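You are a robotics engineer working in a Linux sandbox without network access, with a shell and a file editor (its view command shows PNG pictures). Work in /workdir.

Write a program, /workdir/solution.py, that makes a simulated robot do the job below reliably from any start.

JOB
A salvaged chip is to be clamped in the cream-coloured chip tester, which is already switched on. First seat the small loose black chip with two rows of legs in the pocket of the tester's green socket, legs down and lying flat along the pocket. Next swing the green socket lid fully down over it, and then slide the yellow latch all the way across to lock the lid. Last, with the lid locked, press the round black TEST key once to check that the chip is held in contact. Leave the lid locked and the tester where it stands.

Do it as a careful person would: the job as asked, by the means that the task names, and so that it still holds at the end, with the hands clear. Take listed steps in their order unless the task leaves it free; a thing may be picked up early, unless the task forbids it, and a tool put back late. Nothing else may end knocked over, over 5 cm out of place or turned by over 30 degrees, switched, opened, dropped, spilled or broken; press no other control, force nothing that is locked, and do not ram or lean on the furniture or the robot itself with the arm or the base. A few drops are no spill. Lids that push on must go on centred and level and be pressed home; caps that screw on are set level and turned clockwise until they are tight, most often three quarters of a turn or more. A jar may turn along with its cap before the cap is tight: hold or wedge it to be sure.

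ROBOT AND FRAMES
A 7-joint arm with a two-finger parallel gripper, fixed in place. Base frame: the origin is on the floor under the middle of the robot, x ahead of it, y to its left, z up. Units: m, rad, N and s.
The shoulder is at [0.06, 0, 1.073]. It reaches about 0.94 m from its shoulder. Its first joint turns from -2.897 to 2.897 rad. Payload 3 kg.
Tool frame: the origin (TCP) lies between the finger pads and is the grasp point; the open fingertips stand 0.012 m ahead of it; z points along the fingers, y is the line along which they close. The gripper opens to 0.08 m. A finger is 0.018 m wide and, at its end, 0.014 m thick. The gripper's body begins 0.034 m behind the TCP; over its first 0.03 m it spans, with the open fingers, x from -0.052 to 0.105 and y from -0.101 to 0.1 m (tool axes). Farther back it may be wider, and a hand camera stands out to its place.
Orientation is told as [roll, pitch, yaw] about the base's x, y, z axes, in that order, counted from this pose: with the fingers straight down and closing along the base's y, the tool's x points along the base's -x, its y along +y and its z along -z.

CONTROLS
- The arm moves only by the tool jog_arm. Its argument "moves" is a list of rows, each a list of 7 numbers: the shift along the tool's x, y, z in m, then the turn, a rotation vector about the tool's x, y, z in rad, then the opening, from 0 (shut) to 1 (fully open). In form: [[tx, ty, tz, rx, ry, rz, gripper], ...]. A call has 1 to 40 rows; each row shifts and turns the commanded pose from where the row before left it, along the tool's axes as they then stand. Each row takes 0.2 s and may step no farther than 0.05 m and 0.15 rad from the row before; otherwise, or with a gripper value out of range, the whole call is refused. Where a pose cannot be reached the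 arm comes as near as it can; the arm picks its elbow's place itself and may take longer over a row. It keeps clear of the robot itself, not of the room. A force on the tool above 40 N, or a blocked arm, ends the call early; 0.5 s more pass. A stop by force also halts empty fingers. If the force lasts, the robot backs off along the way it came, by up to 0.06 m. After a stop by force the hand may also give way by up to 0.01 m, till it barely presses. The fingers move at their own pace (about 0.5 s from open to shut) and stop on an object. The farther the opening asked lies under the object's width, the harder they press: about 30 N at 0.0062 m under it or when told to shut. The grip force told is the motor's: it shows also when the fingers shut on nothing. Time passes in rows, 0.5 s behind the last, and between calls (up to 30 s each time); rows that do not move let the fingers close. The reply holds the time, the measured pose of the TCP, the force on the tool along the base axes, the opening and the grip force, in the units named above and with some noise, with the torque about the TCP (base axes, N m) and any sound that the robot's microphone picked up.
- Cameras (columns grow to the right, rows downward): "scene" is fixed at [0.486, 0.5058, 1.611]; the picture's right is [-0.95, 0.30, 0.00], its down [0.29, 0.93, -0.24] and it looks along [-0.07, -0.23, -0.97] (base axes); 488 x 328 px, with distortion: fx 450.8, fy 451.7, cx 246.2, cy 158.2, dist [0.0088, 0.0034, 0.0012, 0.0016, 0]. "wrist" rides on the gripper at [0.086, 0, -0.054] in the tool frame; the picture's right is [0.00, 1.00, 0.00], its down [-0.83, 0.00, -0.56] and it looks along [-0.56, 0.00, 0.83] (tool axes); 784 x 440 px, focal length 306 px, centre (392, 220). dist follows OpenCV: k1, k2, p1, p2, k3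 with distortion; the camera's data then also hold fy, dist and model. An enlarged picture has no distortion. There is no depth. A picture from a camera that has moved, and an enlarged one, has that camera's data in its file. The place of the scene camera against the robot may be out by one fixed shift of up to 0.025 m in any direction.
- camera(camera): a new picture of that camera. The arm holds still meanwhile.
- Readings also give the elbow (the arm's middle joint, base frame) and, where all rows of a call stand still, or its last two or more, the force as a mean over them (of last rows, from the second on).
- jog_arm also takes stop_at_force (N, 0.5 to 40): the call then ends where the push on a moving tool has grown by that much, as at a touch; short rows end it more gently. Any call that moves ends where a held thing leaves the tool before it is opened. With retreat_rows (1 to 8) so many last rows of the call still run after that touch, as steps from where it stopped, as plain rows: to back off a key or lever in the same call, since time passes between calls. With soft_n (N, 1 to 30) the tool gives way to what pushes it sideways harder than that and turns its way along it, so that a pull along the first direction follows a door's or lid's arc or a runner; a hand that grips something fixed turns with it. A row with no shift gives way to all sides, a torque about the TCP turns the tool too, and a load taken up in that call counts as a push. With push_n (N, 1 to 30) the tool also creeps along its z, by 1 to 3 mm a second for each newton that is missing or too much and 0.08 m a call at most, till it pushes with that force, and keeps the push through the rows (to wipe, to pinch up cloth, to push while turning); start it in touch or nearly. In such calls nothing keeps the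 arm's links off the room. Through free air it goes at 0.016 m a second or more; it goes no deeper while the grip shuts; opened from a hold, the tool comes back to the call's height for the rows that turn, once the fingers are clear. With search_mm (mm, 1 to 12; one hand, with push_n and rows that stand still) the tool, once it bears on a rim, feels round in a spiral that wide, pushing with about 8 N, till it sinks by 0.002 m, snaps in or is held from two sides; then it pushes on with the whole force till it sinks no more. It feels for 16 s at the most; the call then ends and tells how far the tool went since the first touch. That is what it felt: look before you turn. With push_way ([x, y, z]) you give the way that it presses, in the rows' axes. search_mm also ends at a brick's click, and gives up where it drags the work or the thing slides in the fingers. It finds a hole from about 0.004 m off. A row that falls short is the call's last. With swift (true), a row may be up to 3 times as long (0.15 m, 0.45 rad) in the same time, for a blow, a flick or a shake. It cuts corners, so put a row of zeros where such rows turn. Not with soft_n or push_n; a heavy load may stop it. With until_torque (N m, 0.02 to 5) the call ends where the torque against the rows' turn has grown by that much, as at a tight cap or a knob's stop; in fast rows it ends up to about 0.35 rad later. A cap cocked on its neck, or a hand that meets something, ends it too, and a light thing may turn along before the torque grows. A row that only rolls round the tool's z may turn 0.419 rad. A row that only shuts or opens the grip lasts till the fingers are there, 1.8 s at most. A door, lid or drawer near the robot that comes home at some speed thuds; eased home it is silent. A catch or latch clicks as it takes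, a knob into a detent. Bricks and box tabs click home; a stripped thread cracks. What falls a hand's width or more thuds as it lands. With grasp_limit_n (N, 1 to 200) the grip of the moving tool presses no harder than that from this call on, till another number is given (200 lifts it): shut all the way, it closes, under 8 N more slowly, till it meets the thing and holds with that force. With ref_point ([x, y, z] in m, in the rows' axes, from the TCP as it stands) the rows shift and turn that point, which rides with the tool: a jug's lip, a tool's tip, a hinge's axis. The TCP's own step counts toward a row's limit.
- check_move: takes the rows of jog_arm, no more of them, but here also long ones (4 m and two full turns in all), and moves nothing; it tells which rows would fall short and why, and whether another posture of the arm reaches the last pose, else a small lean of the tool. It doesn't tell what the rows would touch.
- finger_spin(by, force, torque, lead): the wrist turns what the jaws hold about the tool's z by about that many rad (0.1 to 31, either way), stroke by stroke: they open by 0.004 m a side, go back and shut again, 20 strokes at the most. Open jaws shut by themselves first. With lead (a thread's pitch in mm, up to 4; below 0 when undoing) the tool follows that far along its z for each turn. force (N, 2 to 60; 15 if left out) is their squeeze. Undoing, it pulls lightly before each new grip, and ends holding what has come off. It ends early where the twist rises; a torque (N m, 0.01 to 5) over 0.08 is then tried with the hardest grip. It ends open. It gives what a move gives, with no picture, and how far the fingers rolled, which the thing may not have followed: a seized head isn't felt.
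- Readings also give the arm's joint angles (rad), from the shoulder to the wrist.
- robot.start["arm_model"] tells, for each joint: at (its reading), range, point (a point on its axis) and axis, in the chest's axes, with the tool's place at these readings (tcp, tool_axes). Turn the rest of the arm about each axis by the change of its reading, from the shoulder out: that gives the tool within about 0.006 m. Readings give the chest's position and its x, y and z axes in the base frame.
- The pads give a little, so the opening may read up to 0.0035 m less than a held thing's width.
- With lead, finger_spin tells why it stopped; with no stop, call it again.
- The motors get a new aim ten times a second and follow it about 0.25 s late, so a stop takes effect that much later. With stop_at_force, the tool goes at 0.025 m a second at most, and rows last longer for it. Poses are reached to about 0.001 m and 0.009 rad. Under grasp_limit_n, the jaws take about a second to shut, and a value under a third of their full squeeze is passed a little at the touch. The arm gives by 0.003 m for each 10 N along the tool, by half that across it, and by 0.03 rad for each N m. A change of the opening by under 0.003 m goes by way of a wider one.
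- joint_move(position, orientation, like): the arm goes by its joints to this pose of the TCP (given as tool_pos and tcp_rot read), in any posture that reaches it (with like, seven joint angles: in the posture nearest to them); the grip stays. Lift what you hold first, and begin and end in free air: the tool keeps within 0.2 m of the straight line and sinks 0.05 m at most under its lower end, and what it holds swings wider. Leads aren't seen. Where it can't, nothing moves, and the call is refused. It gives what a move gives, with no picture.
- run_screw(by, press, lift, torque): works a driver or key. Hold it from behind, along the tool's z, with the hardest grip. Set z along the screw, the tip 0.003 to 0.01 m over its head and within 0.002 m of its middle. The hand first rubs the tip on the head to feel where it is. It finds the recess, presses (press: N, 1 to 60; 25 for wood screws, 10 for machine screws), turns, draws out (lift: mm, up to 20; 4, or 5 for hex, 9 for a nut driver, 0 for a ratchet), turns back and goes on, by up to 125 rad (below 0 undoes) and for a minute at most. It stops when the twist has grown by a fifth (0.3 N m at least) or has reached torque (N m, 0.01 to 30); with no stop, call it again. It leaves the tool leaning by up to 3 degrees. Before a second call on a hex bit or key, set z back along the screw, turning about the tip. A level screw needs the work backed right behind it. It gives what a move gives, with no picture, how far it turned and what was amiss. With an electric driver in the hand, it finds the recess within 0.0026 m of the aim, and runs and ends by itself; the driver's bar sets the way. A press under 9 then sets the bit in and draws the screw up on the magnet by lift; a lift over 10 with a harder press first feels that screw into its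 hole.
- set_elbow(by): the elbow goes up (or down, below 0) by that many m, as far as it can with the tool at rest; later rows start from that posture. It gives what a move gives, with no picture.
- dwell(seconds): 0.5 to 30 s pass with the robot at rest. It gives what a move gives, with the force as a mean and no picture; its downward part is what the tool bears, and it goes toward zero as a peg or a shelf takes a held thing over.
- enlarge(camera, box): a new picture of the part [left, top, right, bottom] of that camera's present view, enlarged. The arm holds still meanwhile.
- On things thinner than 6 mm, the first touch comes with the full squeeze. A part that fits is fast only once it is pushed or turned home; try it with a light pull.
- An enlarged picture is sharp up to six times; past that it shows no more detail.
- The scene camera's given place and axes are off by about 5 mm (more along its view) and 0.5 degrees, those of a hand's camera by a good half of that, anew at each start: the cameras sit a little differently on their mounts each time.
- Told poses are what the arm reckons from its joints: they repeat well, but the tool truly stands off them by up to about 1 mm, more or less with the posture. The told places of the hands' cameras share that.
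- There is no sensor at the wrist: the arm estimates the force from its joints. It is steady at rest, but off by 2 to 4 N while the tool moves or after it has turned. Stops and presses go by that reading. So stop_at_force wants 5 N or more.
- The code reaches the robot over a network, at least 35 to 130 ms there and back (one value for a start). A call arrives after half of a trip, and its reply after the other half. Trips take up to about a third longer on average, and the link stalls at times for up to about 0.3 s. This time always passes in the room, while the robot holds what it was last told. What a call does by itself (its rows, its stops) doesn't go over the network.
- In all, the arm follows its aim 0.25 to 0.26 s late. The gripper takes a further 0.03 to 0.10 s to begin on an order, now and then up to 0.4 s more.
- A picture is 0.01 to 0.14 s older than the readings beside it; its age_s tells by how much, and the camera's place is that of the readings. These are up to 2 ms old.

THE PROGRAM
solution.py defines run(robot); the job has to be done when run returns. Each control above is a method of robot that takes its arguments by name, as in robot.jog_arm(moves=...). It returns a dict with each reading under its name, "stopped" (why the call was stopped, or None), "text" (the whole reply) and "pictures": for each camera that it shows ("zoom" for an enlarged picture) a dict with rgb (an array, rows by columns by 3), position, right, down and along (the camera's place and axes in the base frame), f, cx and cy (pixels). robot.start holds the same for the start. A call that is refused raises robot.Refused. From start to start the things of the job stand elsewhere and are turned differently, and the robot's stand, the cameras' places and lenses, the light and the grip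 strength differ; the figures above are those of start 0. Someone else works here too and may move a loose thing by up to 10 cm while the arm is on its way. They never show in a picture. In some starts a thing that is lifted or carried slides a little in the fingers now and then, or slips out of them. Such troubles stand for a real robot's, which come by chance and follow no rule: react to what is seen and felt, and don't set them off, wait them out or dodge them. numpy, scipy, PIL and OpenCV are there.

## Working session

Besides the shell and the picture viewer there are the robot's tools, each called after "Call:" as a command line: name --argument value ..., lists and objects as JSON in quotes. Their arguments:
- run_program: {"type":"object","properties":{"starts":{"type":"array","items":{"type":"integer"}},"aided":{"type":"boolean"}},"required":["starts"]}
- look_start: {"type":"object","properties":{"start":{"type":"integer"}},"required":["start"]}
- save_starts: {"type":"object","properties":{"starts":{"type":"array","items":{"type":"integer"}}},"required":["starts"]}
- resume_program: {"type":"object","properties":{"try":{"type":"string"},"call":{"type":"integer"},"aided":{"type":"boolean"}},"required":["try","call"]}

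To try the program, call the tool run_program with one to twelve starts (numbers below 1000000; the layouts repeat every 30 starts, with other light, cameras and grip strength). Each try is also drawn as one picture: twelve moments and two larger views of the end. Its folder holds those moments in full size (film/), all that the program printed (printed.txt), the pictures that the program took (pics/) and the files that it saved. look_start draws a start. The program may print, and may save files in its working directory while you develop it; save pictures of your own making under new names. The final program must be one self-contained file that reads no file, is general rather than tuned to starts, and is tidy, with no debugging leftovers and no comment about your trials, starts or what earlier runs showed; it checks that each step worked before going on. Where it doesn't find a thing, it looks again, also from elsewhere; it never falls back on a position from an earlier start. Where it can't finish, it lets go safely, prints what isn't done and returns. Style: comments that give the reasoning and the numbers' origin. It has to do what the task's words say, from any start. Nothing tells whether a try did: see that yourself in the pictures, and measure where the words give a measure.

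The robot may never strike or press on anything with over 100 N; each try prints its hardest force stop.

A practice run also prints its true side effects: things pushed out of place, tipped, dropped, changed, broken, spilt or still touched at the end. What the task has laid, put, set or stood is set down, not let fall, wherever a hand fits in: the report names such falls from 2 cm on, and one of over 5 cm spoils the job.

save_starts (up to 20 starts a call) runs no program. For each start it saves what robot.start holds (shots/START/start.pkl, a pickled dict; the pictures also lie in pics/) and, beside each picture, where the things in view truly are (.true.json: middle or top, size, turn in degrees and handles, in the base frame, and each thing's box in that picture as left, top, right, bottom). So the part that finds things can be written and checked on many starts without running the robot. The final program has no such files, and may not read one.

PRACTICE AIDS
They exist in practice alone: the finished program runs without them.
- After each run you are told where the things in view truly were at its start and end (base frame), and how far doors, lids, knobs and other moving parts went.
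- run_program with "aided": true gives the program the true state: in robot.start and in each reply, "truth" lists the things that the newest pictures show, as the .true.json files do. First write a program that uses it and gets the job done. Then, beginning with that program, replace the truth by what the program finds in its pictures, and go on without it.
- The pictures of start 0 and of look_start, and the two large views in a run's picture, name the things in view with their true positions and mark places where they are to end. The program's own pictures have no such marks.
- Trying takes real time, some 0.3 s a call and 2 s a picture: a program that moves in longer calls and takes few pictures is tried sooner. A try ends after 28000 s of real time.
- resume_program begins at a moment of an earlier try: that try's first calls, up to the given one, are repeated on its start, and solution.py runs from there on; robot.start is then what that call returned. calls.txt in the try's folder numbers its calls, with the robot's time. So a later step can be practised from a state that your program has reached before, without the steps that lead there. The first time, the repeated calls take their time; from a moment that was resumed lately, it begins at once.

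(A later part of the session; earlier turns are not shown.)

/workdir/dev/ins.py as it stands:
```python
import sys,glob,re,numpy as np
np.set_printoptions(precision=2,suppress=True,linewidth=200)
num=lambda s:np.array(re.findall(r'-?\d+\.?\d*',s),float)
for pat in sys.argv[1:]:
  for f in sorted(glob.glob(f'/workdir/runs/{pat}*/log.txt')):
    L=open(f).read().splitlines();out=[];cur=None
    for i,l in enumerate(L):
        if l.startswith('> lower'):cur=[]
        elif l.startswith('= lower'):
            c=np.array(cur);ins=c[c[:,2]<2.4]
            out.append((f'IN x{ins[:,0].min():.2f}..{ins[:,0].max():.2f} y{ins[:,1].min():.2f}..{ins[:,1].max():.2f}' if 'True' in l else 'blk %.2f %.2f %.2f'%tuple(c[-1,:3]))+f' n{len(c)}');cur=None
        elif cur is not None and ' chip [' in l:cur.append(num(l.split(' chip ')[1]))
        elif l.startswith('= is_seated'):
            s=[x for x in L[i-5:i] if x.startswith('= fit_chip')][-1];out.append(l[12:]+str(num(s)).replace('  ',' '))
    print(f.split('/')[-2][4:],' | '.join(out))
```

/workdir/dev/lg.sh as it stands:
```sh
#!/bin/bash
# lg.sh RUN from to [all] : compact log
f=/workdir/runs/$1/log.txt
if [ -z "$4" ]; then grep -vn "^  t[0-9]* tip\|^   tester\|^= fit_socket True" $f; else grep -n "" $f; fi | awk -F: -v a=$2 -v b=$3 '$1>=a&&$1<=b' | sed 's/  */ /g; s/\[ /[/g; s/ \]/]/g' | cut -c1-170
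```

Call:
run_program --starts '[55,18,19,21,22,23,24,26,27,28,29]'

```text
start 55: the program ran to its end; ended at 224 s after 169 calls; force stops 0; side effects: none; picture: runs/017_start55/film.png
truly, at the start (base frame, m): logic chip middle [0.611, 0.709, 0.743], turned -68.0 degrees; test socket top [0.595, 0.35, 0.774], turned -90.0 degrees; test socket lid middle [0.617, 0.35, 0.806], turned to 100.0 degrees (shut 0.0, open 100.0); test socket latch middle [0.576, 0.383, 0.785], slid to 0.0 (shut 0.007, open 0.0); test key middle [0.538, 0.315, 0.776], slid to -0.0 (shut 0.0, open 0.002); used perfboard middle [0.69, -0.2, 0.741], turned -90.0 degrees; red test lead middle [0.744, -0.068, 0.747]; black test lead middle [0.745, 0.017, 0.747]; 1 amp fuse middle [0.78, -0.19, 0.747], turned -90.0 degrees; blown fuse middle [0.778, -0.245, 0.747], turned -90.0 degrees
truly, at the end (base frame, m): test socket top [0.595, 0.35, 0.774], turned -90.0 degrees; test socket lid middle [0.588, 0.35, 0.783], turned to -0.0 degrees (shut 0.0, open 100.0); test socket latch middle [0.576, 0.376, 0.785], slid to 0.007 (shut 0.007, open 0.0); test key middle [0.538, 0.315, 0.776], slid to -0.0 (shut 0.0, open 0.002); supply trimmer middle [0.596, 0.306, 0.777], turned to 120.0 degrees (shut 0.0, open 240.0); chip tester switch middle [0.535, 0.375, 0.779], slid to 0.01 (shut 0.0, open 0.01); chip tester middle [0.59, 0.35, 0.763], turned -90.0 degrees; hot plate dial middle [0.857, 0.25, 0.771], turned to 0.0 degrees (shut 0.0, open 180.0); small blue board middle [0.874, 0.415, 0.742], turned -84.0 degrees; spare circuit board middle [0.74, 0.645, 0.761], turned -90.0 degrees; dusty filter middle [0.928, 0.52, 0.848], turned -90.0 degrees; fume fan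 switch middle [0.905, 0.49, 0.759], slid to 0.0 (shut 0.0, open 0.01); perfboard middle [0.874, 0.55, 0.741], turned -90.0 degrees; hot plate middle [0.93, 0.29, 0.781], turned -90.0 degrees; fume fan middle [0.95, 0.52, 0.821], turned -90.0 degrees; green pump nozzle middle [0.729, 0.732, 0.75], turned -3.0 degrees
truly, parts that move: test socket lid turns from 0 (shut) to 100 (open) degrees: 100 at the start, -0 to 100 on the way, -0 at the end; test socket latch slides from 7 (shut) to 0 (open) mm: 0 at the start, 0 to 7 on the way, 7 at the end; test key slides from 0 (shut) to 2 (open) mm: -0 at the start, -0 to -0 on the way, -0 at the end; supply trimmer turns from 0 (shut) to 240 (open) degrees: 120 at the start, 120 to 120 on the way, 120 at the end; chip tester switch slides from 0 (shut) to 10 (open) mm: 10 at the start, 10 to 10 on the way, 10 at the end; hot plate dial turns from 0 (shut) to 180 (open) degrees: 0 at the start, 0 to 0 on the way, 0 at the end; fume fan switch slides from 0 (shut) to 10 (open) mm: 0 at the start, 0 to 0 on the way, 0 at the end; green pump plunger slides from 0 (shut) to 26 (open) mm: -0 at the start, -0 to -0 on the way, -0 at the end
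Done: find the tester.
Once more: the chip no longer lies where it did.
Done: seat the chip.
Done: shut the lid.
Done: lock the latch.
Done: check the contact with TEST.

start 18: the program ran to its end; ended at 169 s after 121 calls; force stops 0; side effects: none; picture: runs/017_start18/film.png
truly, at the start (base frame, m): logic chip middle [0.674, 0.588, 0.743], turned -28.0 degrees; test socket top [0.595, 0.4, 0.774], turned -90.0 degrees; test socket lid middle [0.617, 0.4, 0.806], turned to 100.0 degrees (shut 0.0, open 100.0); test socket latch middle [0.576, 0.433, 0.785], slid to 0.0 (shut 0.007, open 0.0); test key middle [0.538, 0.365, 0.776], slid to -0.0 (shut 0.0, open 0.002); used perfboard middle [0.69, -0.15, 0.741], turned -90.0 degrees; red test lead middle [0.744, -0.018, 0.747]; black test lead middle [0.745, 0.067, 0.747]
truly, at the end (base frame, m): test socket top [0.595, 0.399, 0.774], turned -90.0 degrees; test socket lid middle [0.588, 0.399, 0.783], turned to -0.0 degrees (shut 0.0, open 100.0); test socket latch middle [0.576, 0.425, 0.785], slid to 0.007 (shut 0.007, open 0.0); test key middle [0.538, 0.364, 0.776], slid to -0.0 (shut 0.0, open 0.002); supply trimmer middle [0.596, 0.355, 0.777], turned to 120.0 degrees (shut 0.0, open 240.0); chip tester switch middle [0.535, 0.424, 0.779], slid to 0.01 (shut 0.0, open 0.01); chip tester middle [0.59, 0.399, 0.763], turned -90.0 degrees; hot plate dial middle [0.857, 0.3, 0.771], turned to 0.0 degrees (shut 0.0, open 180.0); small blue board middle [0.874, 0.465, 0.742], turned -84.0 degrees; spare circuit board middle [0.74, 0.695, 0.761], turned -90.0 degrees; dusty filter middle [0.928, 0.57, 0.848], turned -90.0 degrees; fume fan switch middle [0.905, 0.54, 0.759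], slid to 0.0 (shut 0.0, open 0.01); hot plate middle [0.93, 0.34, 0.781], turned -90.0 degrees; perfboard middle [0.874, 0.6, 0.741], turned -90.0 degrees; fume fan middle [0.95, 0.57, 0.821], turned -90.0 degrees; green pump nozzle middle [0.729, 0.782, 0.75], turned -3.0 degrees
truly, parts that move: test socket lid turns from 0 (shut) to 100 (open) degrees: 100 at the start, 0 to 100 on the way, -0 at the end; test socket latch slides from 7 (shut) to 0 (open) mm: 0 at the start, 0 to 7 on the way, 7 at the end; test key slides from 0 (shut) to 2 (open) mm: -0 at the start, -0 to -0 on the way, -0 at the end; supply trimmer turns from 0 (shut) to 240 (open) degrees: 120 at the start, 120 to 120 on the way, 120 at the end; chip tester switch slides from 0 (shut) to 10 (open) mm: 10 at the start, 10 to 10 on the way, 10 at the end; hot plate dial turns from 0 (shut) to 180 (open) degrees: 0 at the start, 0 to 0 on the way, 0 at the end; fume fan switch slides from 0 (shut) to 10 (open) mm: 0 at the start, 0 to 0 on the way, 0 at the end
Done: find the tester.
Done: seat the chip.
Done: shut the lid.
Done: lock the latch.
Done: check the contact with TEST.

start 19: the program ran to its end; ended at 137 s after 103 calls; force stops 0; side effects: none; picture: runs/017_start19/film.png
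truly, at the start (base frame, m): logic chip middle [0.668, 0.451, 0.743], turned -9.0 degrees; test socket top [0.645, 0.3, 0.774], turned -90.0 degrees; test socket lid middle [0.667, 0.3, 0.806], turned to 100.0 degrees (shut 0.0, open 100.0); test socket latch middle [0.626, 0.333, 0.785], slid to 0.0 (shut 0.007, open 0.0); test key middle [0.588, 0.265, 0.776], slid to -0.0 (shut 0.0, open 0.002); supply trimmer middle [0.646, 0.256, 0.777], turned to 120.0 degrees (shut 0.0, open 240.0); black test lead middle [0.795, -0.033, 0.747]; red test lead middle [0.794, -0.118, 0.747]; chip tester switch middle [0.585, 0.325, 0.779], slid to 0.01 (shut 0.0, open 0.01); chip tester middle [0.64, 0.3, 0.763], turned -90.0 degrees; used perfboard middle [0.74, -0.25, 0.741], turned -90.0 degrees
truly, at the end (base frame, m): test socket top [0.645, 0.3, 0.774], turned -90.0 degrees; test socket lid middle [0.638, 0.3, 0.783], turned to -0.0 degrees (shut 0.0, open 100.0); test socket latch middle [0.626, 0.326, 0.785], slid to 0.007 (shut 0.007, open 0.0); test key middle [0.588, 0.265, 0.776], slid to -0.0 (shut 0.0, open 0.002); supply trimmer middle [0.646, 0.256, 0.777], turned to 120.0 degrees (shut 0.0, open 240.0); chip tester switch middle [0.585, 0.325, 0.779], slid to 0.01 (shut 0.0, open 0.01); chip tester middle [0.64, 0.3, 0.763], turned -90.0 degrees; hot plate dial middle [0.907, 0.2, 0.771], turned to 0.0 degrees (shut 0.0, open 180.0); small blue board middle [0.924, 0.365, 0.742], turned -84.0 degrees; spare circuit board middle [0.79, 0.595, 0.761], turned -90.0 degrees; dusty filter middle [0.978, 0.47, 0.848], turned -90.0 degrees; fume fan switch middle [0.955, 0.44, 0.759], slid to 0.0 (shut 0.0, open 0.01); perfboard middle [0.924, 0.5, 0.741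], turned -90.0 degrees; hot plate middle [0.98, 0.24, 0.781], turned -90.0 degrees; fume fan middle [1.0, 0.47, 0.821], turned -90.0 degrees; green pump nozzle middle [0.779, 0.682, 0.75], turned -3.0 degrees
truly, parts that move: test socket lid turns from 0 (shut) to 100 (open) degrees: 100 at the start, -0 to 100 on the way, -0 at the end; test socket latch slides from 7 (shut) to 0 (open) mm: 0 at the start, 0 to 7 on the way, 7 at the end; test key slides from 0 (shut) to 2 (open) mm: -0 at the start, -0 to -0 on the way, -0 at the end; supply trimmer turns from 0 (shut) to 240 (open) degrees: 120 at the start, 120 to 120 on the way, 120 at the end; chip tester switch slides from 0 (shut) to 10 (open) mm: 10 at the start, 10 to 10 on the way, 10 at the end; hot plate dial turns from 0 (shut) to 180 (open) degrees: 0 at the start, 0 to 0 on the way, 0 at the end; fume fan switch slides from 0 (shut) to 10 (open) mm: 0 at the start, 0 to 0 on the way, 0 at the end
Done: find the tester.
Once more: the chip no longer lies where it did.
Done: seat the chip.
Done: shut the lid.
Done: lock the latch.
Done: check the contact with TEST.

start 21: the program ran to its end; ended at 123 s after 89 calls; force stops 0; side effects: none; picture: runs/017_start21/film.png
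truly, at the start (base frame, m): logic chip middle [0.741, 0.478, 0.743], turned -23.0 degrees; test socket top [0.545, 0.35, 0.774], turned -90.0 degrees; test socket lid middle [0.567, 0.35, 0.806], turned to 100.0 degrees (shut 0.0, open 100.0); test socket latch middle [0.526, 0.383, 0.785], slid to 0.0 (shut 0.007, open 0.0); test key middle [0.488, 0.315, 0.776], slid to -0.0 (shut 0.0, open 0.002); black test lead middle [0.695, 0.017, 0.747]; red test lead middle [0.694, -0.068, 0.747]; supply trimmer middle [0.546, 0.306, 0.777], turned to 120.0 degrees (shut 0.0, open 240.0); used perfboard middle [0.64, -0.2, 0.741], turned -90.0 degrees; chip tester switch middle [0.485, 0.375, 0.779], slid to 0.01 (shut 0.0, open 0.01)
truly, at the end (base frame, m): test socket top [0.545, 0.35, 0.774], turned -90.0 degrees; test socket lid middle [0.538, 0.35, 0.783], turned to -0.0 degrees (shut 0.0, open 100.0); test socket latch middle [0.526, 0.376, 0.785], slid to 0.007 (shut 0.007, open 0.0); test key middle [0.488, 0.315, 0.776], slid to -0.0 (shut 0.0, open 0.002); supply trimmer middle [0.546, 0.306, 0.777], turned to 120.0 degrees (shut 0.0, open 240.0); chip tester switch middle [0.485, 0.375, 0.779], slid to 0.01 (shut 0.0, open 0.01); chip tester middle [0.54, 0.35, 0.763], turned -90.0 degrees; hot plate dial middle [0.807, 0.25, 0.771], turned to 0.0 degrees (shut 0.0, open 180.0); small blue board middle [0.824, 0.415, 0.742], turned -84.0 degrees; spare circuit board middle [0.69, 0.645, 0.761], turned -90.0 degrees; dusty filter middle [0.878, 0.52, 0.848], turned -90.0 degrees; fume fan switch middle [0.855, 0.49, 0.759], slid to 0.0 (shut 0.0, open 0.01); hot plate middle [0.88, 0.29, 0.781], turned -90.0 degrees; perfboard middle [0.824, 0.55, 0.741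], turned -90.0 degrees; fume fan middle [0.9, 0.52, 0.821], turned -90.0 degrees; green pump nozzle middle [0.679, 0.732, 0.75], turned -3.0 degrees
truly, parts that move: test socket lid turns from 0 (shut) to 100 (open) degrees: 100 at the start, -0 to 100 on the way, -0 at the end; test socket latch slides from 7 (shut) to 0 (open) mm: 0 at the start, 0 to 7 on the way, 7 at the end; test key slides from 0 (shut) to 2 (open) mm: -0 at the start, -0 to -0 on the way, -0 at the end; supply trimmer turns from 0 (shut) to 240 (open) degrees: 120 at the start, 120 to 120 on the way, 120 at the end; chip tester switch slides from 0 (shut) to 10 (open) mm: 10 at the start, 10 to 10 on the way, 10 at the end; hot plate dial turns from 0 (shut) to 180 (open) degrees: 0 at the start, 0 to 0 on the way, 0 at the end; fume fan switch slides from 0 (shut) to 10 (open) mm: 0 at the start, 0 to 0 on the way, 0 at the end
Done: find the tester.
Done: seat the chip.
Done: shut the lid.
Done: lock the latch.
Done: check the contact with TEST.

start 22: the program ran to its end; ended at 127 s after 92 calls; force stops 0; side effects: none; picture: runs/017_start22/film.png
truly, at the start (base frame, m): logic chip middle [0.504, 0.425, 0.743], turned 43.0 degrees; test socket top [0.645, 0.4, 0.774], turned -90.0 degrees; test socket lid middle [0.667, 0.4, 0.806], turned to 100.0 degrees (shut 0.0, open 100.0); test socket latch middle [0.626, 0.433, 0.785], slid to 0.0 (shut 0.007, open 0.0); test key middle [0.588, 0.365, 0.776], slid to -0.0 (shut 0.0, open 0.002); used perfboard middle [0.74, -0.15, 0.741], turned -90.0 degrees; red test lead middle [0.794, -0.018, 0.747]
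truly, at the end (base frame, m): test socket top [0.645, 0.399, 0.774], turned -90.0 degrees; test socket lid middle [0.637, 0.399, 0.783], turned to -0.0 degrees (shut 0.0, open 100.0); test socket latch middle [0.626, 0.425, 0.785], slid to 0.007 (shut 0.007, open 0.0); test key middle [0.588, 0.364, 0.776], slid to -0.0 (shut 0.0, open 0.002); supply trimmer middle [0.646, 0.355, 0.777], turned to 120.0 degrees (shut 0.0, open 240.0); chip tester switch middle [0.585, 0.424, 0.779], slid to 0.01 (shut 0.0, open 0.01); chip tester middle [0.64, 0.399, 0.763], turned -90.0 degrees; hot plate dial middle [0.907, 0.3, 0.771], turned to 0.0 degrees (shut 0.0, open 180.0); small blue board middle [0.924, 0.465, 0.742], turned -84.0 degrees; spare circuit board middle [0.79, 0.695, 0.761], turned -90.0 degrees; dusty filter middle [0.978, 0.57, 0.848], turned -90.0 degrees; fume fan switch middle [0.955, 0.54, 0.759], slid to 0.0 (shut 0.0, open 0.01); perfboard middle [0.924, 0.6, 0.741], turned -90.0 degrees; hot plate middle [0.98, 0.34, 0.781], turned -90.0 degrees; fume fan middle [1.0, 0.57, 0.821], turned -90.0 degrees; green pump nozzle middle [0.779, 0.782, 0.75], turned -3.0 degrees
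truly, parts that move: test socket lid turns from 0 (shut) to 100 (open) degrees: 100 at the start, -0 to 100 on the way, -0 at the end; test socket latch slides from 7 (shut) to 0 (open) mm: 0 at the start, 0 to 7 on the way, 7 at the end; test key slides from 0 (shut) to 2 (open) mm: -0 at the start, -0 to -0 on the way, -0 at the end; supply trimmer turns from 0 (shut) to 240 (open) degrees: 120 at the start, 120 to 120 on the way, 120 at the end; chip tester switch slides from 0 (shut) to 10 (open) mm: 10 at the start, 10 to 10 on the way, 10 at the end; hot plate dial turns from 0 (shut) to 180 (open) degrees: 0 at the start, 0 to 0 on the way, 0 at the end; fume fan switch slides from 0 (shut) to 10 (open) mm: 0 at the start, 0 to 0 on the way, 0 at the end
Done: find the tester.
Done: seat the chip.
Done: shut the lid.
Done: lock the latch.
Done: check the contact with TEST.

start 23: the program ran to its end; ended at 163 s after 117 calls; force stops 0; side effects: none; picture: runs/017_start23/film.png
truly, at the start (base frame, m): logic chip middle [0.561, 0.667, 0.743], turned 177.0 degrees; test socket top [0.545, 0.4, 0.774], turned -90.0 degrees; test socket lid middle [0.567, 0.4, 0.806], turned to 100.0 degrees (shut 0.0, open 100.0); test socket latch middle [0.526, 0.433, 0.785], slid to 0.0 (shut 0.007, open 0.0); test key middle [0.488, 0.365, 0.776], slid to -0.0 (shut 0.0, open 0.002); chip tester switch middle [0.485, 0.425, 0.779], slid to 0.01 (shut 0.0, open 0.01); supply trimmer middle [0.546, 0.356, 0.777], turned to 120.0 degrees (shut 0.0, open 240.0); chip tester middle [0.54, 0.4, 0.763], turned -90.0 degrees
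truly, at the end (base frame, m): test socket top [0.545, 0.399, 0.774], turned -90.0 degrees; test socket lid middle [0.538, 0.399, 0.783], turned to -0.0 degrees (shut 0.0, open 100.0); test socket latch middle [0.526, 0.425, 0.785], slid to 0.007 (shut 0.007, open 0.0); test key middle [0.488, 0.364, 0.776], slid to -0.0 (shut 0.0, open 0.002); supply trimmer middle [0.546, 0.355, 0.777], turned to 120.0 degrees (shut 0.0, open 240.0); chip tester switch middle [0.485, 0.424, 0.779], slid to 0.01 (shut 0.0, open 0.01); chip tester middle [0.54, 0.399, 0.763], turned -90.0 degrees; hot plate dial middle [0.807, 0.3, 0.771], turned to 0.0 degrees (shut 0.0, open 180.0); spare circuit board middle [0.69, 0.695, 0.761], turned -90.0 degrees; dusty filter middle [0.878, 0.57, 0.848], turned -90.0 degrees; fume fan switch middle [0.855, 0.54, 0.759], slid to 0.0 (shut 0.0, open 0.01); hot plate middle [0.88, 0.34, 0.781], turned -90.0 degrees; perfboard middle [0.824, 0.6, 0.741], turned -90.0 degrees; fume fan middle [0.9, 0.57, 0.821], turned -90.0 degrees; green pump nozzle middle [0.679, 0.782, 0.75], turned -3.0 degrees; hot plate cord middle [0.961, 0.452, 0.75]
truly, parts that move: test socket lid turns from 0 (shut) to 100 (open) degrees: 100 at the start, -0 to 100 on the way, -0 at the end; test socket latch slides from 7 (shut) to 0 (open) mm: 0 at the start, 0 to 7 on the way, 7 at the end; test key slides from 0 (shut) to 2 (open) mm: -0 at the start, -0 to -0 on the way, -0 at the end; chip tester switch slides from 0 (shut) to 10 (open) mm: 10 at the start, 10 to 10 on the way, 10 at the end; supply trimmer turns from 0 (shut) to 240 (open) degrees: 120 at the start, 120 to 120 on the way, 120 at the end; hot plate dial turns from 0 (shut) to 180 (open) degrees: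 0 at the start, 0 to 0 on the way, 0 at the end; fume fan switch slides from 0 (shut) to 10 (open) mm: 0 at the start, 0 to 0 on the way, 0 at the end; green pump release button slides from 0 (shut) to 2 (open) mm: -0 at the start, -0 to -0 on the way, -0 at the end
Done: find the tester.
Done: seat the chip.
Done: shut the lid.
Done: lock the latch.
Done: check the contact with TEST.

start 24: the program ran to its end; ended at 124 s after 92 calls; force stops 0; side effects: none; picture: runs/017_start24/film.png
truly, at the start (base frame, m): logic chip middle [0.743, 0.347, 0.743], turned 102.0 degrees; test socket top [0.595, 0.3, 0.774], turned -90.0 degrees; test socket lid middle [0.617, 0.3, 0.806], turned to 100.0 degrees (shut 0.0, open 100.0); test socket latch middle [0.576, 0.333, 0.785], slid to 0.0 (shut 0.007, open 0.0); test key middle [0.538, 0.265, 0.776], slid to -0.0 (shut 0.0, open 0.002); supply trimmer middle [0.596, 0.256, 0.777], turned to 120.0 degrees (shut 0.0, open 240.0); chip tester switch middle [0.535, 0.325, 0.779], slid to 0.01 (shut 0.0, open 0.01); chip tester middle [0.59, 0.3, 0.763], turned -90.0 degrees
truly, at the end (base frame, m): test socket top [0.595, 0.299, 0.774], turned -90.0 degrees; test socket lid middle [0.588, 0.299, 0.783], turned to -0.0 degrees (shut 0.0, open 100.0); test socket latch middle [0.576, 0.325, 0.785], slid to 0.007 (shut 0.007, open 0.0); test key middle [0.538, 0.264, 0.776], slid to -0.0 (shut 0.0, open 0.002); supply trimmer middle [0.596, 0.255, 0.777], turned to 120.0 degrees (shut 0.0, open 240.0); chip tester switch middle [0.535, 0.324, 0.779], slid to 0.01 (shut 0.0, open 0.01); chip tester middle [0.59, 0.299, 0.763], turned -90.0 degrees; hot plate dial middle [0.856, 0.2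, 0.771], turned to 0.0 degrees (shut 0.0, open 180.0); small blue board middle [0.874, 0.365, 0.742], turned -84.0 degrees; spare circuit board middle [0.74, 0.595, 0.761], turned -90.0 degrees; dusty filter middle [0.928, 0.47, 0.848], turned -90.0 degrees; fume fan switch middle [0.905, 0.44, 0.759], slid to 0.0 (shut 0.0, open 0.01); hot plate middle [0.93, 0.24, 0.781], turned -90.0 degrees; perfboard middle [0.874, 0.5, 0.741], turned -90.0 degrees; fume fan middle [0.95, 0.47, 0.821], turned -90.0 degrees; green pump nozzle middle [0.729, 0.682, 0.75], turned -3.0 degrees
truly, parts that move: test socket lid turns from 0 (shut) to 100 (open) degrees: 100 at the start, -0 to 100 on the way, -0 at the end; test socket latch slides from 7 (shut) to 0 (open) mm: 0 at the start, 0 to 7 on the way, 7 at the end; test key slides from 0 (shut) to 2 (open) mm: -0 at the start, -0 to -0 on the way, -0 at the end; supply trimmer turns from 0 (shut) to 240 (open) degrees: 120 at the start, 120 to 120 on the way, 120 at the end; chip tester switch slides from 0 (shut) to 10 (open) mm: 10 at the start, 10 to 10 on the way, 10 at the end; hot plate dial turns from 0 (shut) to 180 (open) degrees: 0 at the start, 0 to 0 on the way, 0 at the end; fume fan switch slides from 0 (shut) to 10 (open) mm: 0 at the start, 0 to 0 on the way, 0 at the end
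Done: find the tester.
Done: seat the chip.
Done: shut the lid.
Done: lock the latch.
Done: check the contact with TEST.

start 26: the program ran to its end; ended at 132 s after 97 calls; force stops 1, the hardest at 40 N; side effects: none; picture: runs/017_start26/film.png
truly, at the start (base frame, m): logic chip middle [0.611, 0.508, 0.743], turned -45.0 degrees; test socket top [0.595, 0.4, 0.774], turned -90.0 degrees; test socket lid middle [0.617, 0.4, 0.806], turned to 100.0 degrees (shut 0.0, open 100.0); test socket latch middle [0.576, 0.433, 0.785], slid to 0.0 (shut 0.007, open 0.0); test key middle [0.538, 0.365, 0.776], slid to -0.0 (shut 0.0, open 0.002); chip tester switch middle [0.535, 0.425, 0.779], slid to 0.01 (shut 0.0, open 0.01); chip tester middle [0.59, 0.4, 0.763], turned -90.0 degrees
truly, at the end (base frame, m): test socket top [0.595, 0.399, 0.774], turned -90.0 degrees; test socket lid middle [0.588, 0.399, 0.783], turned to -0.0 degrees (shut 0.0, open 100.0); test socket latch middle [0.576, 0.425, 0.785], slid to 0.007 (shut 0.007, open 0.0); test key middle [0.538, 0.364, 0.776], slid to -0.0 (shut 0.0, open 0.002); supply trimmer middle [0.596, 0.355, 0.777], turned to 120.0 degrees (shut 0.0, open 240.0); chip tester switch middle [0.535, 0.424, 0.779], slid to 0.01 (shut 0.0, open 0.01); chip tester middle [0.59, 0.399, 0.763], turned -90.0 degrees; hot plate dial middle [0.857, 0.3, 0.771], turned to 0.0 degrees (shut 0.0, open 180.0); small blue board middle [0.874, 0.465, 0.742], turned -84.0 degrees; spare circuit board middle [0.74, 0.695, 0.761], turned -90.0 degrees; dusty filter middle [0.928, 0.57, 0.848], turned -90.0 degrees; fume fan switch middle [0.905, 0.54, 0.759], slid to 0.0 (shut 0.0, open 0.01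); perfboard middle [0.874, 0.6, 0.741], turned -90.0 degrees; hot plate middle [0.93, 0.34, 0.781], turned -90.0 degrees; fume fan middle [0.95, 0.57, 0.821], turned -90.0 degrees; green pump nozzle middle [0.729, 0.782, 0.75], turned -3.0 degrees
truly, parts that move: test socket lid turns from 0 (shut) to 100 (open) degrees: 100 at the start, -0 to 100 on the way, -0 at the end; test socket latch slides from 7 (shut) to 0 (open) mm: 0 at the start, 0 to 7 on the way, 7 at the end; test key slides from 0 (shut) to 2 (open) mm: -0 at the start, -0 to 1 on the way, -0 at the end; chip tester switch slides from 0 (shut) to 10 (open) mm: 10 at the start, 10 to 10 on the way, 10 at the end; hot plate dial turns from 0 (shut) to 180 (open) degrees: 0 at the start, 0 to 0 on the way, 0 at the end; fume fan switch slides from 0 (shut) to 10 (open) mm: 0 at the start, 0 to 0 on the way, 0 at the end; supply trimmer turns from 0 (shut) to 240 (open) degrees: 120 at the start, 120 to 120 on the way, 120 at the end
Done: find the tester.
Done: seat the chip.
Done: shut the lid.
Done: lock the latch.
Done: check the contact with TEST.

start 27: the program ran to its end; ended at 293 s after 233 calls; force stops 0; side effects: none; picture: runs/017_start27/film.png
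truly, at the start (base frame, m): logic chip middle [0.863, -0.114, 0.743], turned 139.0 degrees; test socket top [0.704, -0.138, 0.774], turned -135.0 degrees; test socket lid middle [0.719, -0.153, 0.806], turned to 100.0 degrees (shut 0.0, open 100.0); test socket latch middle [0.714, -0.101, 0.785], slid to 0.0 (shut 0.007, open 0.0); test key middle [0.639, -0.122, 0.776], slid to -0.0 (shut 0.0, open 0.002); chip tester switch middle [0.679, -0.078, 0.779], slid to 0.01 (shut 0.0, open 0.01); chip tester middle [0.7, -0.134, 0.763], turned -135.0 degrees
truly, at the end (base frame, m): test socket top [0.704, -0.137, 0.774], turned -135.0 degrees; test socket lid middle [0.699, -0.132, 0.783], turned to -0.0 degrees (shut 0.0, open 100.0); test socket latch middle [0.709, -0.106, 0.785], slid to 0.007 (shut 0.007, open 0.0); test key middle [0.639, -0.122, 0.776], slid to -0.0 (shut 0.0, open 0.002); supply trimmer middle [0.673, -0.169, 0.777], turned to 120.0 degrees (shut 0.0, open 240.0); chip tester switch middle [0.679, -0.077, 0.779], slid to 0.01 (shut 0.0, open 0.01); chip tester middle [0.7, -0.134, 0.763], turned -135.0 degrees; hot plate dial middle [0.818, -0.393, 0.771], turned to 0.0 degrees (shut 0.0, open 180.0); small blue board middle [0.947, -0.289, 0.742], turned -129.0 degrees; spare circuit board middle [1.015, -0.032, 0.761], turned -135.0 degrees; dusty filter middle [1.059, -0.253, 0.848], turned -135.0 degrees; fume fan switch middle [1.022, -0.258, 0.759], slid to 0.0 (shut 0.0, open 0.01); perfboard middle [1.042, -0.194, 0.741], turned -135.0 degrees; hot plate middle [0.898, -0.417, 0.781], turned -135.0 degrees; fume fan middle [1.075, -0.268, 0.821], turned -135.0 degrees; green pump nozzle middle [1.069, 0.038, 0.75], turned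 -48.0 degrees
truly, parts that move: test socket lid turns from 0 (shut) to 100 (open) degrees: 100 at the start, 0 to 100 on the way, -0 at the end; test socket latch slides from 7 (shut) to 0 (open) mm: 0 at the start, 0 to 7 on the way, 7 at the end; test key slides from 0 (shut) to 2 (open) mm: -0 at the start, -0 to -0 on the way, -0 at the end; chip tester switch slides from 0 (shut) to 10 (open) mm: 10 at the start, 10 to 10 on the way, 10 at the end; hot plate dial turns from 0 (shut) to 180 (open) degrees: 0 at the start, 0 to 0 on the way, 0 at the end; fume fan switch slides from 0 (shut) to 10 (open) mm: 0 at the start, 0 to 0 on the way, 0 at the end; supply trimmer turns from 0 (shut) to 240 (open) degrees: 120 at the start, 120 to 120 on the way, 120 at the end
Done: find the tester.
Once more: the chip does not go into the pocket.
Done: seat the chip.
Done: shut the lid.
Done: lock the latch.
Done: check the contact with TEST.

start 28: the program ran to its end; ended at 278 s after 202 calls; force stops 0; side effects: none; picture: runs/017_start28/film.png
truly, at the start (base frame, m): logic chip middle [0.488, 0.379, 0.743], turned 180.0 degrees; test socket top [0.595, 0.35, 0.774], turned -90.0 degrees; test socket lid middle [0.617, 0.35, 0.806], turned to 100.0 degrees (shut 0.0, open 100.0); test socket latch middle [0.576, 0.383, 0.785], slid to 0.0 (shut 0.007, open 0.0); test key middle [0.538, 0.315, 0.776], slid to -0.0 (shut 0.0, open 0.002); chip tester switch middle [0.535, 0.375, 0.779], slid to 0.01 (shut 0.0, open 0.01); supply trimmer middle [0.596, 0.306, 0.777], turned to 120.0 degrees (shut 0.0, open 240.0); chip tester middle [0.59, 0.35, 0.763], turned -90.0 degrees
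truly, at the end (base frame, m): test socket top [0.595, 0.35, 0.774], turned -90.0 degrees; test socket lid middle [0.588, 0.35, 0.783], turned to -0.0 degrees (shut 0.0, open 100.0); test socket latch middle [0.576, 0.376, 0.785], slid to 0.007 (shut 0.007, open 0.0); test key middle [0.538, 0.315, 0.776], slid to -0.0 (shut 0.0, open 0.002); supply trimmer middle [0.596, 0.306, 0.777], turned to 120.0 degrees (shut 0.0, open 240.0); chip tester switch middle [0.535, 0.375, 0.779], slid to 0.01 (shut 0.0, open 0.01); chip tester middle [0.59, 0.35, 0.763], turned -90.0 degrees; hot plate dial middle [0.857, 0.25, 0.771], turned to 0.0 degrees (shut 0.0, open 180.0); small blue board middle [0.874, 0.415, 0.742], turned -84.0 degrees; spare circuit board middle [0.74, 0.645, 0.761], turned -90.0 degrees; dusty filter middle [0.928, 0.52, 0.848], turned -90.0 degrees; fume fan switch middle [0.905, 0.49, 0.759], slid to 0.0 (shut 0.0, open 0.01); hot plate middle [0.93, 0.29, 0.781], turned -90.0 degrees; perfboard middle [0.874, 0.55, 0.741], turned -90.0 degrees; fume fan middle [0.95, 0.52, 0.821], turned -90.0 degrees; green pump nozzle middle [0.729, 0.732, 0.75], turned -3.0 degrees
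truly, parts that move: test socket lid turns from 0 (shut) to 100 (open) degrees: 100 at the start, -0 to 100 on the way, -0 at the end; test socket latch slides from 7 (shut) to 0 (open) mm: 0 at the start, 0 to 7 on the way, 7 at the end; test key slides from 0 (shut) to 2 (open) mm: -0 at the start, -0 to -0 on the way, -0 at the end; chip tester switch slides from 0 (shut) to 10 (open) mm: 10 at the start, 10 to 10 on the way, 10 at the end; supply trimmer turns from 0 (shut) to 240 (open) degrees: 120 at the start, 120 to 120 on the way, 120 at the end; hot plate dial turns from 0 (shut) to 180 (open) degrees: 0 at the start, 0 to 0 on the way, 0 at the end; fume fan switch slides from 0 (shut) to 10 (open) mm: 0 at the start, 0 to 0 on the way, 0 at the end
Done: find the tester.
Once more: the chip no longer lies where it did.
Once more: the chip no longer lies where it did.
Done: seat the chip.
Done: shut the lid.
Done: lock the latch.
Done: check the contact with TEST.

start 29: the program ran to its end; ended at 122 s after 88 calls; force stops 0; side effects: none; picture: runs/017_start29/film.png
truly, at the start (base frame, m): logic chip middle [0.543, 0.615, 0.743], turned -58.0 degrees; test socket top [0.545, 0.4, 0.774], turned -90.0 degrees; test socket lid middle [0.567, 0.4, 0.806], turned to 100.0 degrees (shut 0.0, open 100.0); test socket latch middle [0.526, 0.433, 0.785], slid to 0.0 (shut 0.007, open 0.0); test key middle [0.488, 0.365, 0.776], slid to -0.0 (shut 0.0, open 0.002); chip tester switch middle [0.485, 0.425, 0.779], slid to 0.01 (shut 0.0, open 0.01)
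truly, at the end (base frame, m): test socket top [0.545, 0.399, 0.774], turned -90.0 degrees; test socket lid middle [0.538, 0.399, 0.783], turned to -0.0 degrees (shut 0.0, open 100.0); test socket latch middle [0.526, 0.425, 0.785], slid to 0.007 (shut 0.007, open 0.0); test key middle [0.488, 0.364, 0.776], slid to -0.0 (shut 0.0, open 0.002); supply trimmer middle [0.546, 0.355, 0.777], turned to 120.0 degrees (shut 0.0, open 240.0); chip tester switch middle [0.485, 0.424, 0.779], slid to 0.01 (shut 0.0, open 0.01); chip tester middle [0.54, 0.399, 0.763], turned -90.0 degrees; hot plate dial middle [0.807, 0.3, 0.771], turned to 0.0 degrees (shut 0.0, open 180.0); spare circuit board middle [0.69, 0.695, 0.761], turned -90.0 degrees; dusty filter middle [0.878, 0.57, 0.848], turned -90.0 degrees; fume fan switch middle [0.855, 0.54, 0.759], slid to 0.0 (shut 0.0, open 0.01); perfboard middle [0.824, 0.6, 0.741], turned -90.0 degrees; hot plate middle [0.88, 0.34, 0.781], turned -90.0 degrees; fume fan middle [0.9, 0.57, 0.821], turned -90.0 degrees; green pump nozzle middle [0.679, 0.782, 0.75], turned -3.0 degrees; hot plate cord middle [0.961, 0.452, 0.75]
truly, parts that move: test socket lid turns from 0 (shut) to 100 (open) degrees: 100 at the start, -0 to 100 on the way, -0 at the end; test socket latch slides from 7 (shut) to 0 (open) mm: 0 at the start, 0 to 7 on the way, 7 at the end; test key slides from 0 (shut) to 2 (open) mm: -0 at the start, -0 to -0 on the way, -0 at the end; chip tester switch slides from 0 (shut) to 10 (open) mm: 10 at the start, 10 to 10 on the way, 10 at the end; supply trimmer turns from 0 (shut) to 240 (open) degrees: 120 at the start, 120 to 120 on the way, 120 at the end; hot plate dial turns from 0 (shut) to 180 (open) degrees: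 0 at the start, 0 to 0 on the way, 0 at the end; fume fan switch slides from 0 (shut) to 10 (open) mm: 0 at the start, 0 to 0 on the way, 0 at the end
Done: find the tester.
Done: seat the chip.
Done: shut the lid.
Done: lock the latch.
Done: check the contact with TEST.
```

```bash
cd /workdir && grep -n "stopped" runs/017_start26/log.txt | cut -c1-220; python dev/ins.py 017; python dev/ins.py 016
```

```text
126:  t126 tip [ 34.6 -57.3   2.2] tilt 0.1 w 0.0 F [-0.7 -1.3  0. ] stopped in row 8: the force on the tool passed its limit at 40 N (the  heard: click 
start18 IN x0.03..0.43 y-0.07..0.03 n11 | True[ 0.56 -0.09 -0.32 -0.4  0.71 2.38 0.92]
start19 IN x-0.20..-0.10 y0.08..0.38 n8 | True[-0.55 -0.07 0.81 -0.52 -0.51 -0.74 0.88]
start21 IN x-0.01..-0.01 y0.04..0.04 n8 | True[-0.04 -0.75 0.39 -0.79 -1.43 -1.95 0.91]
start22 IN x-0.02..0.08 y-0.22..-0.22 n11 | True[-0.09 -0.24 0.43 -0.39 -1.65 -2.97 0.92]
start23 IN x-0.04..0.19 y0.00..0.00 n8 | True[ 0.19 0.4 -0.3 -0.2  0.12 0.33 0.95]
start24 IN x0.09..0.19 y-0.14..-0.04 n11 | True[ 0.16 -0.16 0.26 -0.21 1.29 2.44 0.98]
start26 IN x0.17..0.17 y-0.21..-0.21 n15 | True[ 0.47 0.1  0.26 -0.18 -0.02 0.07 0.91]
start27 blk 0.30 -0.04 2.57 n12 | blk -0.39 -0.12 3.25 n8 | blk -0.33 0.40 3.20 n9 | blk 0.20 -0.66 2.64 n14 | blk -0.15 0.95 3.26 n7 | IN x-0.48..-0.31 y-0.30..-0.30 n11 | True[ 0.07 0.46 -0.17 -0.24 -0.03 0.86 0.95]
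start28 blk 0.06 0.23 3.19 n6 | blk 0.13 -0.01 3.12 n7 | blk -0.49 0.56 3.13 n7 | IN x0.41..0.41 y-0.72..-0.72 n17 | True[-0.22 -0.68 0.22 -0.63 1.74 2.6  0.92]
start29 IN x0.05..0.15 y-0.39..-0.19 n7 | True[-0.11 -0.54 0.62 -0.57 1.76 2.74 0.98]
start55 blk 0.29 0.30 2.98 n6 | blk -0.32 -0.07 3.28 n10 | blk 0.19 0.36 2.99 n6 | IN x-0.03..-0.03 y-0.38..-0.38 n9 | True[ 0.04 0.07 -0.07 -0.23 -0.07 0.19 0.95]
start14 IN x-0.35..-0.21 y-0.25..0.04 n7 | True[-0.29 -0.15 0.29 -0.15 -0.32 -0.44 0.89]
start16 IN x0.16..0.37 y-0.22..-0.15 n6 | True[-0.11 -0.61 0.58 -0.67 1.55 2.88 0.93]
start17 IN x-0.23..-0.16 y-0.46..-0.39 n7 | True[-0.02 -0.97 0.78 -0.98 -1.35 -2.33 0.94]
start2 IN x0.34..0.54 y-0.41..-0.11 n8 | True[-0.12 -1.29 0.72 -0.98 1.45 1.85 0.89]
start20 IN x0.24..0.24 y-0.27..-0.27 n24 | True[-0.21 0.43 -0.14 -0.23 0.46 0.45 0.96]
start25 
```

```bash
cd /workdir && dev/lg.sh 017_start28 28 200 | grep -v "VIEW" | head -42
```

```text
28:= look_for_chip [-28.76 -107.15 -34. 0. 0. -90.07]
29:> pick
30:GRIP (Grip ends=False seat=False tilt=5 tip=[-0.44 0. 1.77] cost=5.9, 5.933) [-28.76 -107.15 -34. 0. 0. -90.07] 0.4852
37:= fit_chip ([-28.84 -108.04 -35.19 0. 0.05 -90.09], 0.9919)
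41:= fit_chip ([-28.99 -107.89 -34.66 0. 0.05 -90.06], 0.4919)
42:PRINT Once more: the chip no longer lies where it did.
43:> look_for_chip
52:= fit_chip ([-28.9 -106.79 -34.85 0. 0.01 89.95], 0.9857)
53:= look_for_chip [-28.74 -106.97 -34. 0. 0. -90.05]
54:> pick
55:GRIP (Grip ends=False seat=False tilt=5 tip=[-0.44 0. 1.77] cost=6.4, 6.433) [-28.74 -106.97 -34. 0. 0. -90.05] 0.4853
62:= fit_chip ([-28.68 -108.35 -35.72 -0. 0.13 -90.09], 1)
66:= fit_chip ([-28.84 -107.48 -34.42 0. 0.13 -90.13], 0.5242)
67:PRINT Once more: the chip no longer lies where it did.
68:> look_for_chip
77:= fit_chip ([-28.96 -106.85 -35.31 -0. -0.01 89.87], 0.9583)
78:= look_for_chip [-28.73 -107.12 -34. 0. 0. -90.13]
79:> pick
80:GRIP (Grip ends=False seat=False tilt=15 tip=[-1.29 0. 2.88] cost=6.6, 6.711) [-28.73 -107.12 -34. 0. 0. -90.13] 0.4651
87:= fit_chip ([-28.95 -108.11 -35.88 0.08 0.11 -90.01], 1)
91:= fit_chip ([-28.9 -108.14 -34.85 0.08 0.25 -90.06], 1)
101:> set_down
102:= free_spot [-129.33 -58.22 -34. 0. 0. -135.06]
103:> carry
111:> let_go
114:> look_for_chip
123:= fit_chip ([-128.75 -57.96 -34.25 0.02 0.01 -135.6], 0.9259)
124:= look_for_chip [-128.7 -58.01 -34. 0. 0. -135.6]
125:> pick
126:GRIP (Grip ends=True seat=True tilt=-9 tip=[0. 0.78 3.42] cost=0.0, 0) [-128.7 -58.01 -34. 0. 0. -135.6] 0.631
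133:= fit_chip ([-128.66 -58. -33.95 -0.12 0.01 -135.53], 0.9366)
137:= fit_chip ([-128.77 -57.81 -34.09 -0.2 0.05 -135.56], 1)
141:> insert
142:> carry
154:= fit_chip ([-0.2 0.32 7.83 -0.58 0.34 -0.1], 1)
157:= look_at_both None
159:> lower_into_pocket
166:= lower_into_pocket False
171:= fit_chip ([-0.44 -0.49 7.61 -0.16 -0.12 0.09], 1)
174:= look_at_both None
176:> lower_into_pocket
184:= lower_into_pocket False
```

```bash
cd /workdir && cat dev/ins.py; for r in 013 014 015; do python dev/ins.py $r | sed 's/| True.*//'; done; sed -n 120,128p runs/017_start26/log.txt | cut -c1-200; grep -h "heard: click" runs/01[5-7]*/log.txt | grep " w 0.0" | cut -c1-110
```

```text
import sys,glob,re,numpy as np
np.set_printoptions(precision=2,suppress=True,linewidth=200)
num=lambda s:np.array(re.findall(r'-?\d+\.?\d*',s),float)
for pat in sys.argv[1:]:
  for f in sorted(glob.glob(f'/workdir/runs/{pat}*/log.txt')):
    L=open(f).read().splitlines();out=[];cur=None
    for i,l in enumerate(L):
        if l.startswith('> lower'):cur=[]
        elif l.startswith('= lower'):
            c=np.array(cur);ins=c[c[:,2]<2.4]
            out.append((f'IN x{ins[:,0].min():.2f}..{ins[:,0].max():.2f} y{ins[:,1].min():.2f}..{ins[:,1].max():.2f}' if 'True' in l else 'blk %.2f %.2f %.2f'%tuple(c[-1,:3]))+f' n{len(c)}');cur=None
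        elif cur is not None and ' chip [' in l:cur.append(num(l.split(' chip ')[1]))
        elif l.startswith('= is_seated'):
            s=[x for x in L[i-5:i] if x.startswith('= fit_chip')][-1];out.append(l[12:]+str(num(s)).replace('  ',' '))
    print(f.split('/')[-2][4:],' | '.join(out))
start0 IN x0.25..0.25 y0.00..0.00 n7
start4 IN x-0.45..-0.45 y-0.11..-0.11 n9
start7 IN x-0.17..-0.14 y-0.17..-0.14 n11
start1 IN x-0.06..-0.06 y-0.29..-0.29 n6 
start10 
start14 IN x-0.02..-0.02 y0.06..0.06 n15 
start2 IN x-0.15..0.06 y-0.10..-0.10 n7 
start25 
start3 IN x0.12..0.12 y0.18..0.18 n10 
start5 blk -0.31 0.10 3.07 n20 | blk -0.14 0.61 3.30 n18 | blk 0.12 -0.48 2.13 n13 | blk 0.01 0.59 3.51 n6 | blk 0.03 -0.58 2.18 n11 | blk 0.22 0.33 3.03 n8 | blk 0.35 0.64 3.13 n7 | IN x-0.44..-0.33 y-0.49..-0.39 n8 
start8 IN x0.11..0.21 y0.04..0.04 n6 
start10 blk -0.25 0.30 3.01 n8 | IN x-0.17..-0.10 y-0.60..-0.53 n10 
start11 blk 0.30 0.22 2.90 n15 | IN x-0.02..-0.02 y-0.34..-0.34 n8 
start12 IN x-0.20..-0.20 y-0.34..-0.34 n7 
start13 blk 0.42 0.02 3.18 n7 | IN x0.14..0.14 y-0.58..-0.58 n15 
start15 IN x-0.14..-0.14 y0.06..0.06 n9 
start25 
start6 blk -0.13 0.20 3.19 n12 | IN x-0.03..-0.03 y-0.47..-0.47 n15 
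start9 IN x-0.18..-0.18 y-0.08..-0.08 n10 
VIEW 10
= middle_of_colour ([-26.4 -20.6  19. ], 0.0001395)
PRINT Done: lock the latch.
  t120 tip [-34.7  29.9  70.5] tilt 0.1 w 0.0 F [-2.  -2.2 -2.2]  
  t122 tip [ 34.3 -56.4  40.6] tilt -0.1 w 0.0 F [ 0.2  0.3 -2.5]  
  t124 tip [ 35.4 -57.8   6. ] tilt 0.1 w 0.0 F [-0.9  0.   2.1]  
  t126 tip [ 34.6 -57.3   2.2] tilt 0.1 w 0.0 F [-0.7 -1.3  0. ] stopped in row 8: the force on the tool passed its limit at 40 N (the  heard: click 
  t128 tip [ 35.1 -57.4  69.5] tilt 0.1 w 0.0 F [-0.3 -0.9 -2.5]  
  t129 tip [-35.   30.4  70.3] tilt 0.2 w 0.0 F [ 0.5 -0.9 -2.3]  
  t173 tip [ 34.9 -56.8   8.8] tilt 0.0 w 0.0 F [-1.4  1.8 -1.7]  heard: click 
  t145 tip [ 35.7 -56.7   9.7] tilt 0.0 w 0.0 F [ 0.2 -0.2 -1.3]  heard: click 
  t118 tip [ 34.9 -57.6  11.8] tilt -0.0 w 0.0 F [-1.7  1.5  1.5]  heard: click 
  t140 tip [ 35.2 -57.9  11.6] tilt 0.0 w 0.0 F [ 1.6 -0.7  1.9]  heard: click 
  t168 tip [ 34.9 -57.8   9. ] tilt 0.0 w 0.0 F [ 0.2  1.  -1.3]  heard: click 
  t139 tip [ 34.9 -57.4   9.8] tilt 0.2 w 0.0 F [-1.4 -1.1 -2. ]  heard: click 
  t170 tip [ 35.5 -57.    9.6] tilt -0.2 w 0.0 F [-0.8 -0.7 -0.9]  heard: click 
  t216 tip [ 34.5 -57.6  11.4] tilt 0.2 w 0.0 F [ 0.   1.1 -0.1]  heard: click 
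  t193 tip [ 35.2 -57.7  11.4] tilt 0.0 w 0.0 F [-0.1 -0.4 -2.8]  heard: click 
  t166 tip [ 35.  -57.5   9.9] tilt 0.0 w 0.0 F [ 1.   0.8 -0.7]  heard: click 
  t215 tip [ 35.6 -57.2   9.9] tilt 0.1 w 0.0 F [0.8 0.7 0.5]  heard: click 
  t163 tip [ 35.5 -57.7   9.3] tilt 0.1 w 0.0 F [-0.8  0.1 -0.6]  heard: click 
  t132 tip [ 35.6 -56.4   9.4] tilt 0.2 w 0.0 F [ 0.5 -0.2  0.2]  heard: click 
  t118 tip [ 35.8 -57.5   9.1] tilt 0.2 w 0.0 F [-1.3 -0.3 -2. ]  heard: click 
  t121 tip [ 35.5 -57.5   9.1] tilt 0.1 w 0.0 F [-0.2  0.5 -0.5]  heard: click 
  t158 tip [ 34.8 -56.7   9.4] tilt 0.3 w 0.0 F [-0.9  1.6 -0.1]  heard: click 
  t119 tip [ 35.  -56.8   9.6] tilt 0.3 w 0.0 F [-0.2  0.5 -2.1]  heard: click 
  t126 tip [ 34.6 -57.3   2.2] tilt 0.1 w 0.0 F [-0.7 -1.3  0. ] stopped in row 8: the force on the tool passe
  t288 tip [ 35.5 -56.8   9.3] tilt 0.0 w 0.0 F [ 0.4  0.4 -3.7]  heard: click 
  t272 tip [ 35.2 -57.1   9.8] tilt 0.3 w 0.0 F [ 1.1  0.1 -0.5]  heard: click 
  t116 tip [ 34.9 -56.8   9.3] tilt 0.4 w 0.0 F [ 0.3 -0.3 -3. ]  heard: click 
  t218 tip [ 35.3 -57.5  11.8] tilt 0.0 w 0.0 F [-1.2 -1.2 -1.6]  heard: click 
```

```bash
cd /workdir && n=$(grep -n "> insert" runs/017_start27/log.txt | head -1 | cut -d: -f1); dev/lg.sh 017_start27 $((n-6)) $((n)) a;  n=$(grep -n "= lower_into" runs/017_start27/log.txt | cut -d: -f1); for k in $n; do dev/lg.sh 017_start27 $((k-5)) $((k-1)) a | cut -c1-140; echo; done | head -26
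```

```text
79: t81 tip [-164.4 -11.3 -21.3] tilt -9.0 w 26.6 F [-0. -0.7 0.8] 
80:VIEW 9
81:= fit_chip ([-164.29 -10.13 -33.79 -0.21 0. -175.96], 1)
82: t82 tip [-164.2 -11.6 -27.9] tilt -9.0 w 26.6 F [0.6 -0.8 0.] 
83: t84 tip [-164.1 -10.4 -30.1] tilt -8.8 w 26.6 F [1.3 2.1 0.4] 
84: t86 tip [-163.8 -10.7 -31.2] tilt -8.8 w 18.5 F [2.4 0.5 -0.5] 
85:> insert
111: t110 tip [0.3 0.5 5.] tilt -9.6 w 18.5 F [3.8 0.7 2.3] chip [0.31 -0.04 2.77 0.31 -0.08 0.22]
112: t111 tip [0.3 0.5 5.] tilt -9.6 w 18.5 F [3.3 0.6 2.1] chip [0.31 -0.04 2.77 0.31 -0.08 0.22]
113: t112 tip [0.3 0.5 4.9] tilt -9.6 w 18.5 F [3.8 0.3 3.4] chip [0.31 -0.04 2.67 0.31 -0.08 0.22]
114: t113 tip [0.3 0.5 4.9] tilt -9.6 w 18.5 F [3.8 0.3 3.9] chip [0.31 -0.04 2.67 0.31 -0.08 0.22]
115: t114 tip [0.3 0.5 4.8] tilt -9.6 w 18.5 F [2.5 -0.3 6.5] chip [0.3 -0.04 2.57 0.31 -0.02 0.23]

130: t121 tip [-0.3 0.2 5.6] tilt -9.6 w 18.5 F [4.4 -2.2 2.5] chip [-0.25 -0.29 3.34 0.13 -0.14 -0.26]
131: t122 tip [-0.3 0.2 5.6] tilt -9.6 w 18.5 F [3.7 -2.5 2.7] chip [-0.25 -0.29 3.34 0.13 -0.14 -0.26]
132: t123 tip [-0.4 0.4 5.5] tilt -9.7 w 18.5 F [4.1 -1.4 5.1] chip [-0.39 -0.12 3.25 0.24 -0.14 -0.26]
133: t124 tip [-0.3 0.3 5.5] tilt -9.7 w 18.5 F [4.9 -1.5 5.6] chip [-0.32 -0.19 3.25 0.24 -0.14 -0.26]
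134: t124 tip [-0.4 0.4 5.5] tilt -9.7 w 18.5 F [4.3 -1.4 7.9] chip [-0.39 -0.12 3.25 0.24 -0.14 -0.26]

150: t134 tip [-0.3 0.8 5.5] tilt -9.1 w 18.5 F [4.8 0. -0.1] chip [-0.26 0.3 3.3 -0.31 -0.11 0.06]
151: t135 tip [-0.2 0.9 5.5] tilt -9.1 w 18.5 F [5.5 0.1 0.8] chip [-0.19 0.37 3.3 -0.31 -0.11 0.06]
152: t136 tip [-0.3 0.9 5.5] tilt -9.2 w 18.5 F [5.3 -0.7 2.7] chip [-0.33 0.4 3.3 -0.2 -0.11 0.06]
153: t137 tip [-0.3 0.9 5.4] tilt -9.2 w 18.5 F [5.7 -0.4 3.3] chip [-0.33 0.4 3.2 -0.2 -0.11 0.06]
154: t137 tip [-0.3 0.9 5.4] tilt -9.2 w 18.5 F [5.5 -0.3 3.5] chip [-0.33 0.4 3.2 -0.2 -0.11 0.06]

175: t151 tip [0.2 -0.1 5.4] tilt -9.6 w 18.5 F [6.3 -1.2 1.] chip [0.21 -0.66 3.14 0.33 -0.14 0.15]
176: t152 tip [0.2 -0.1 5.] tilt -9.6 w 18.5 F [6.5 -0.9 2.3] chip [0.21 -0.66 2.74 0.33 -0.14 0.15]
177: t153 tip [0.2 -0.1 4.9] tilt -9.6 w 18.5 F [5.8 -0.3 3.2] chip [0.21 -0.66 2.64 0.33 -0.14 0.15]
178: t154 tip [0.2 -0.1 4.9] tilt -9.6 w 18.5 F [5.9 -0.4 3.4] chip [0.21 -0.66 2.64 0.33 -0.14 0.15]
179: t154 tip [0.2 -0.1 4.9] tilt -9.6 w 18.5 F [5. -0.4 5.7] chip [0.2 -0.66 2.64 0.33 -0.08 0.16]

193: t161 tip [0.3 1.3 6.1] tilt -9.1 w 18.5 F [5. -1.2 0.6] chip [0.28 0.78 3.85 -0.19 -0.08 0.18]
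194: t162 tip [0.2 1.4 5.5] tilt -9.1 w 18.5 F [5.1 -1.6 1.9] chip [0.2 0.85 3.25 -0.19 -0.08 0.18]
```

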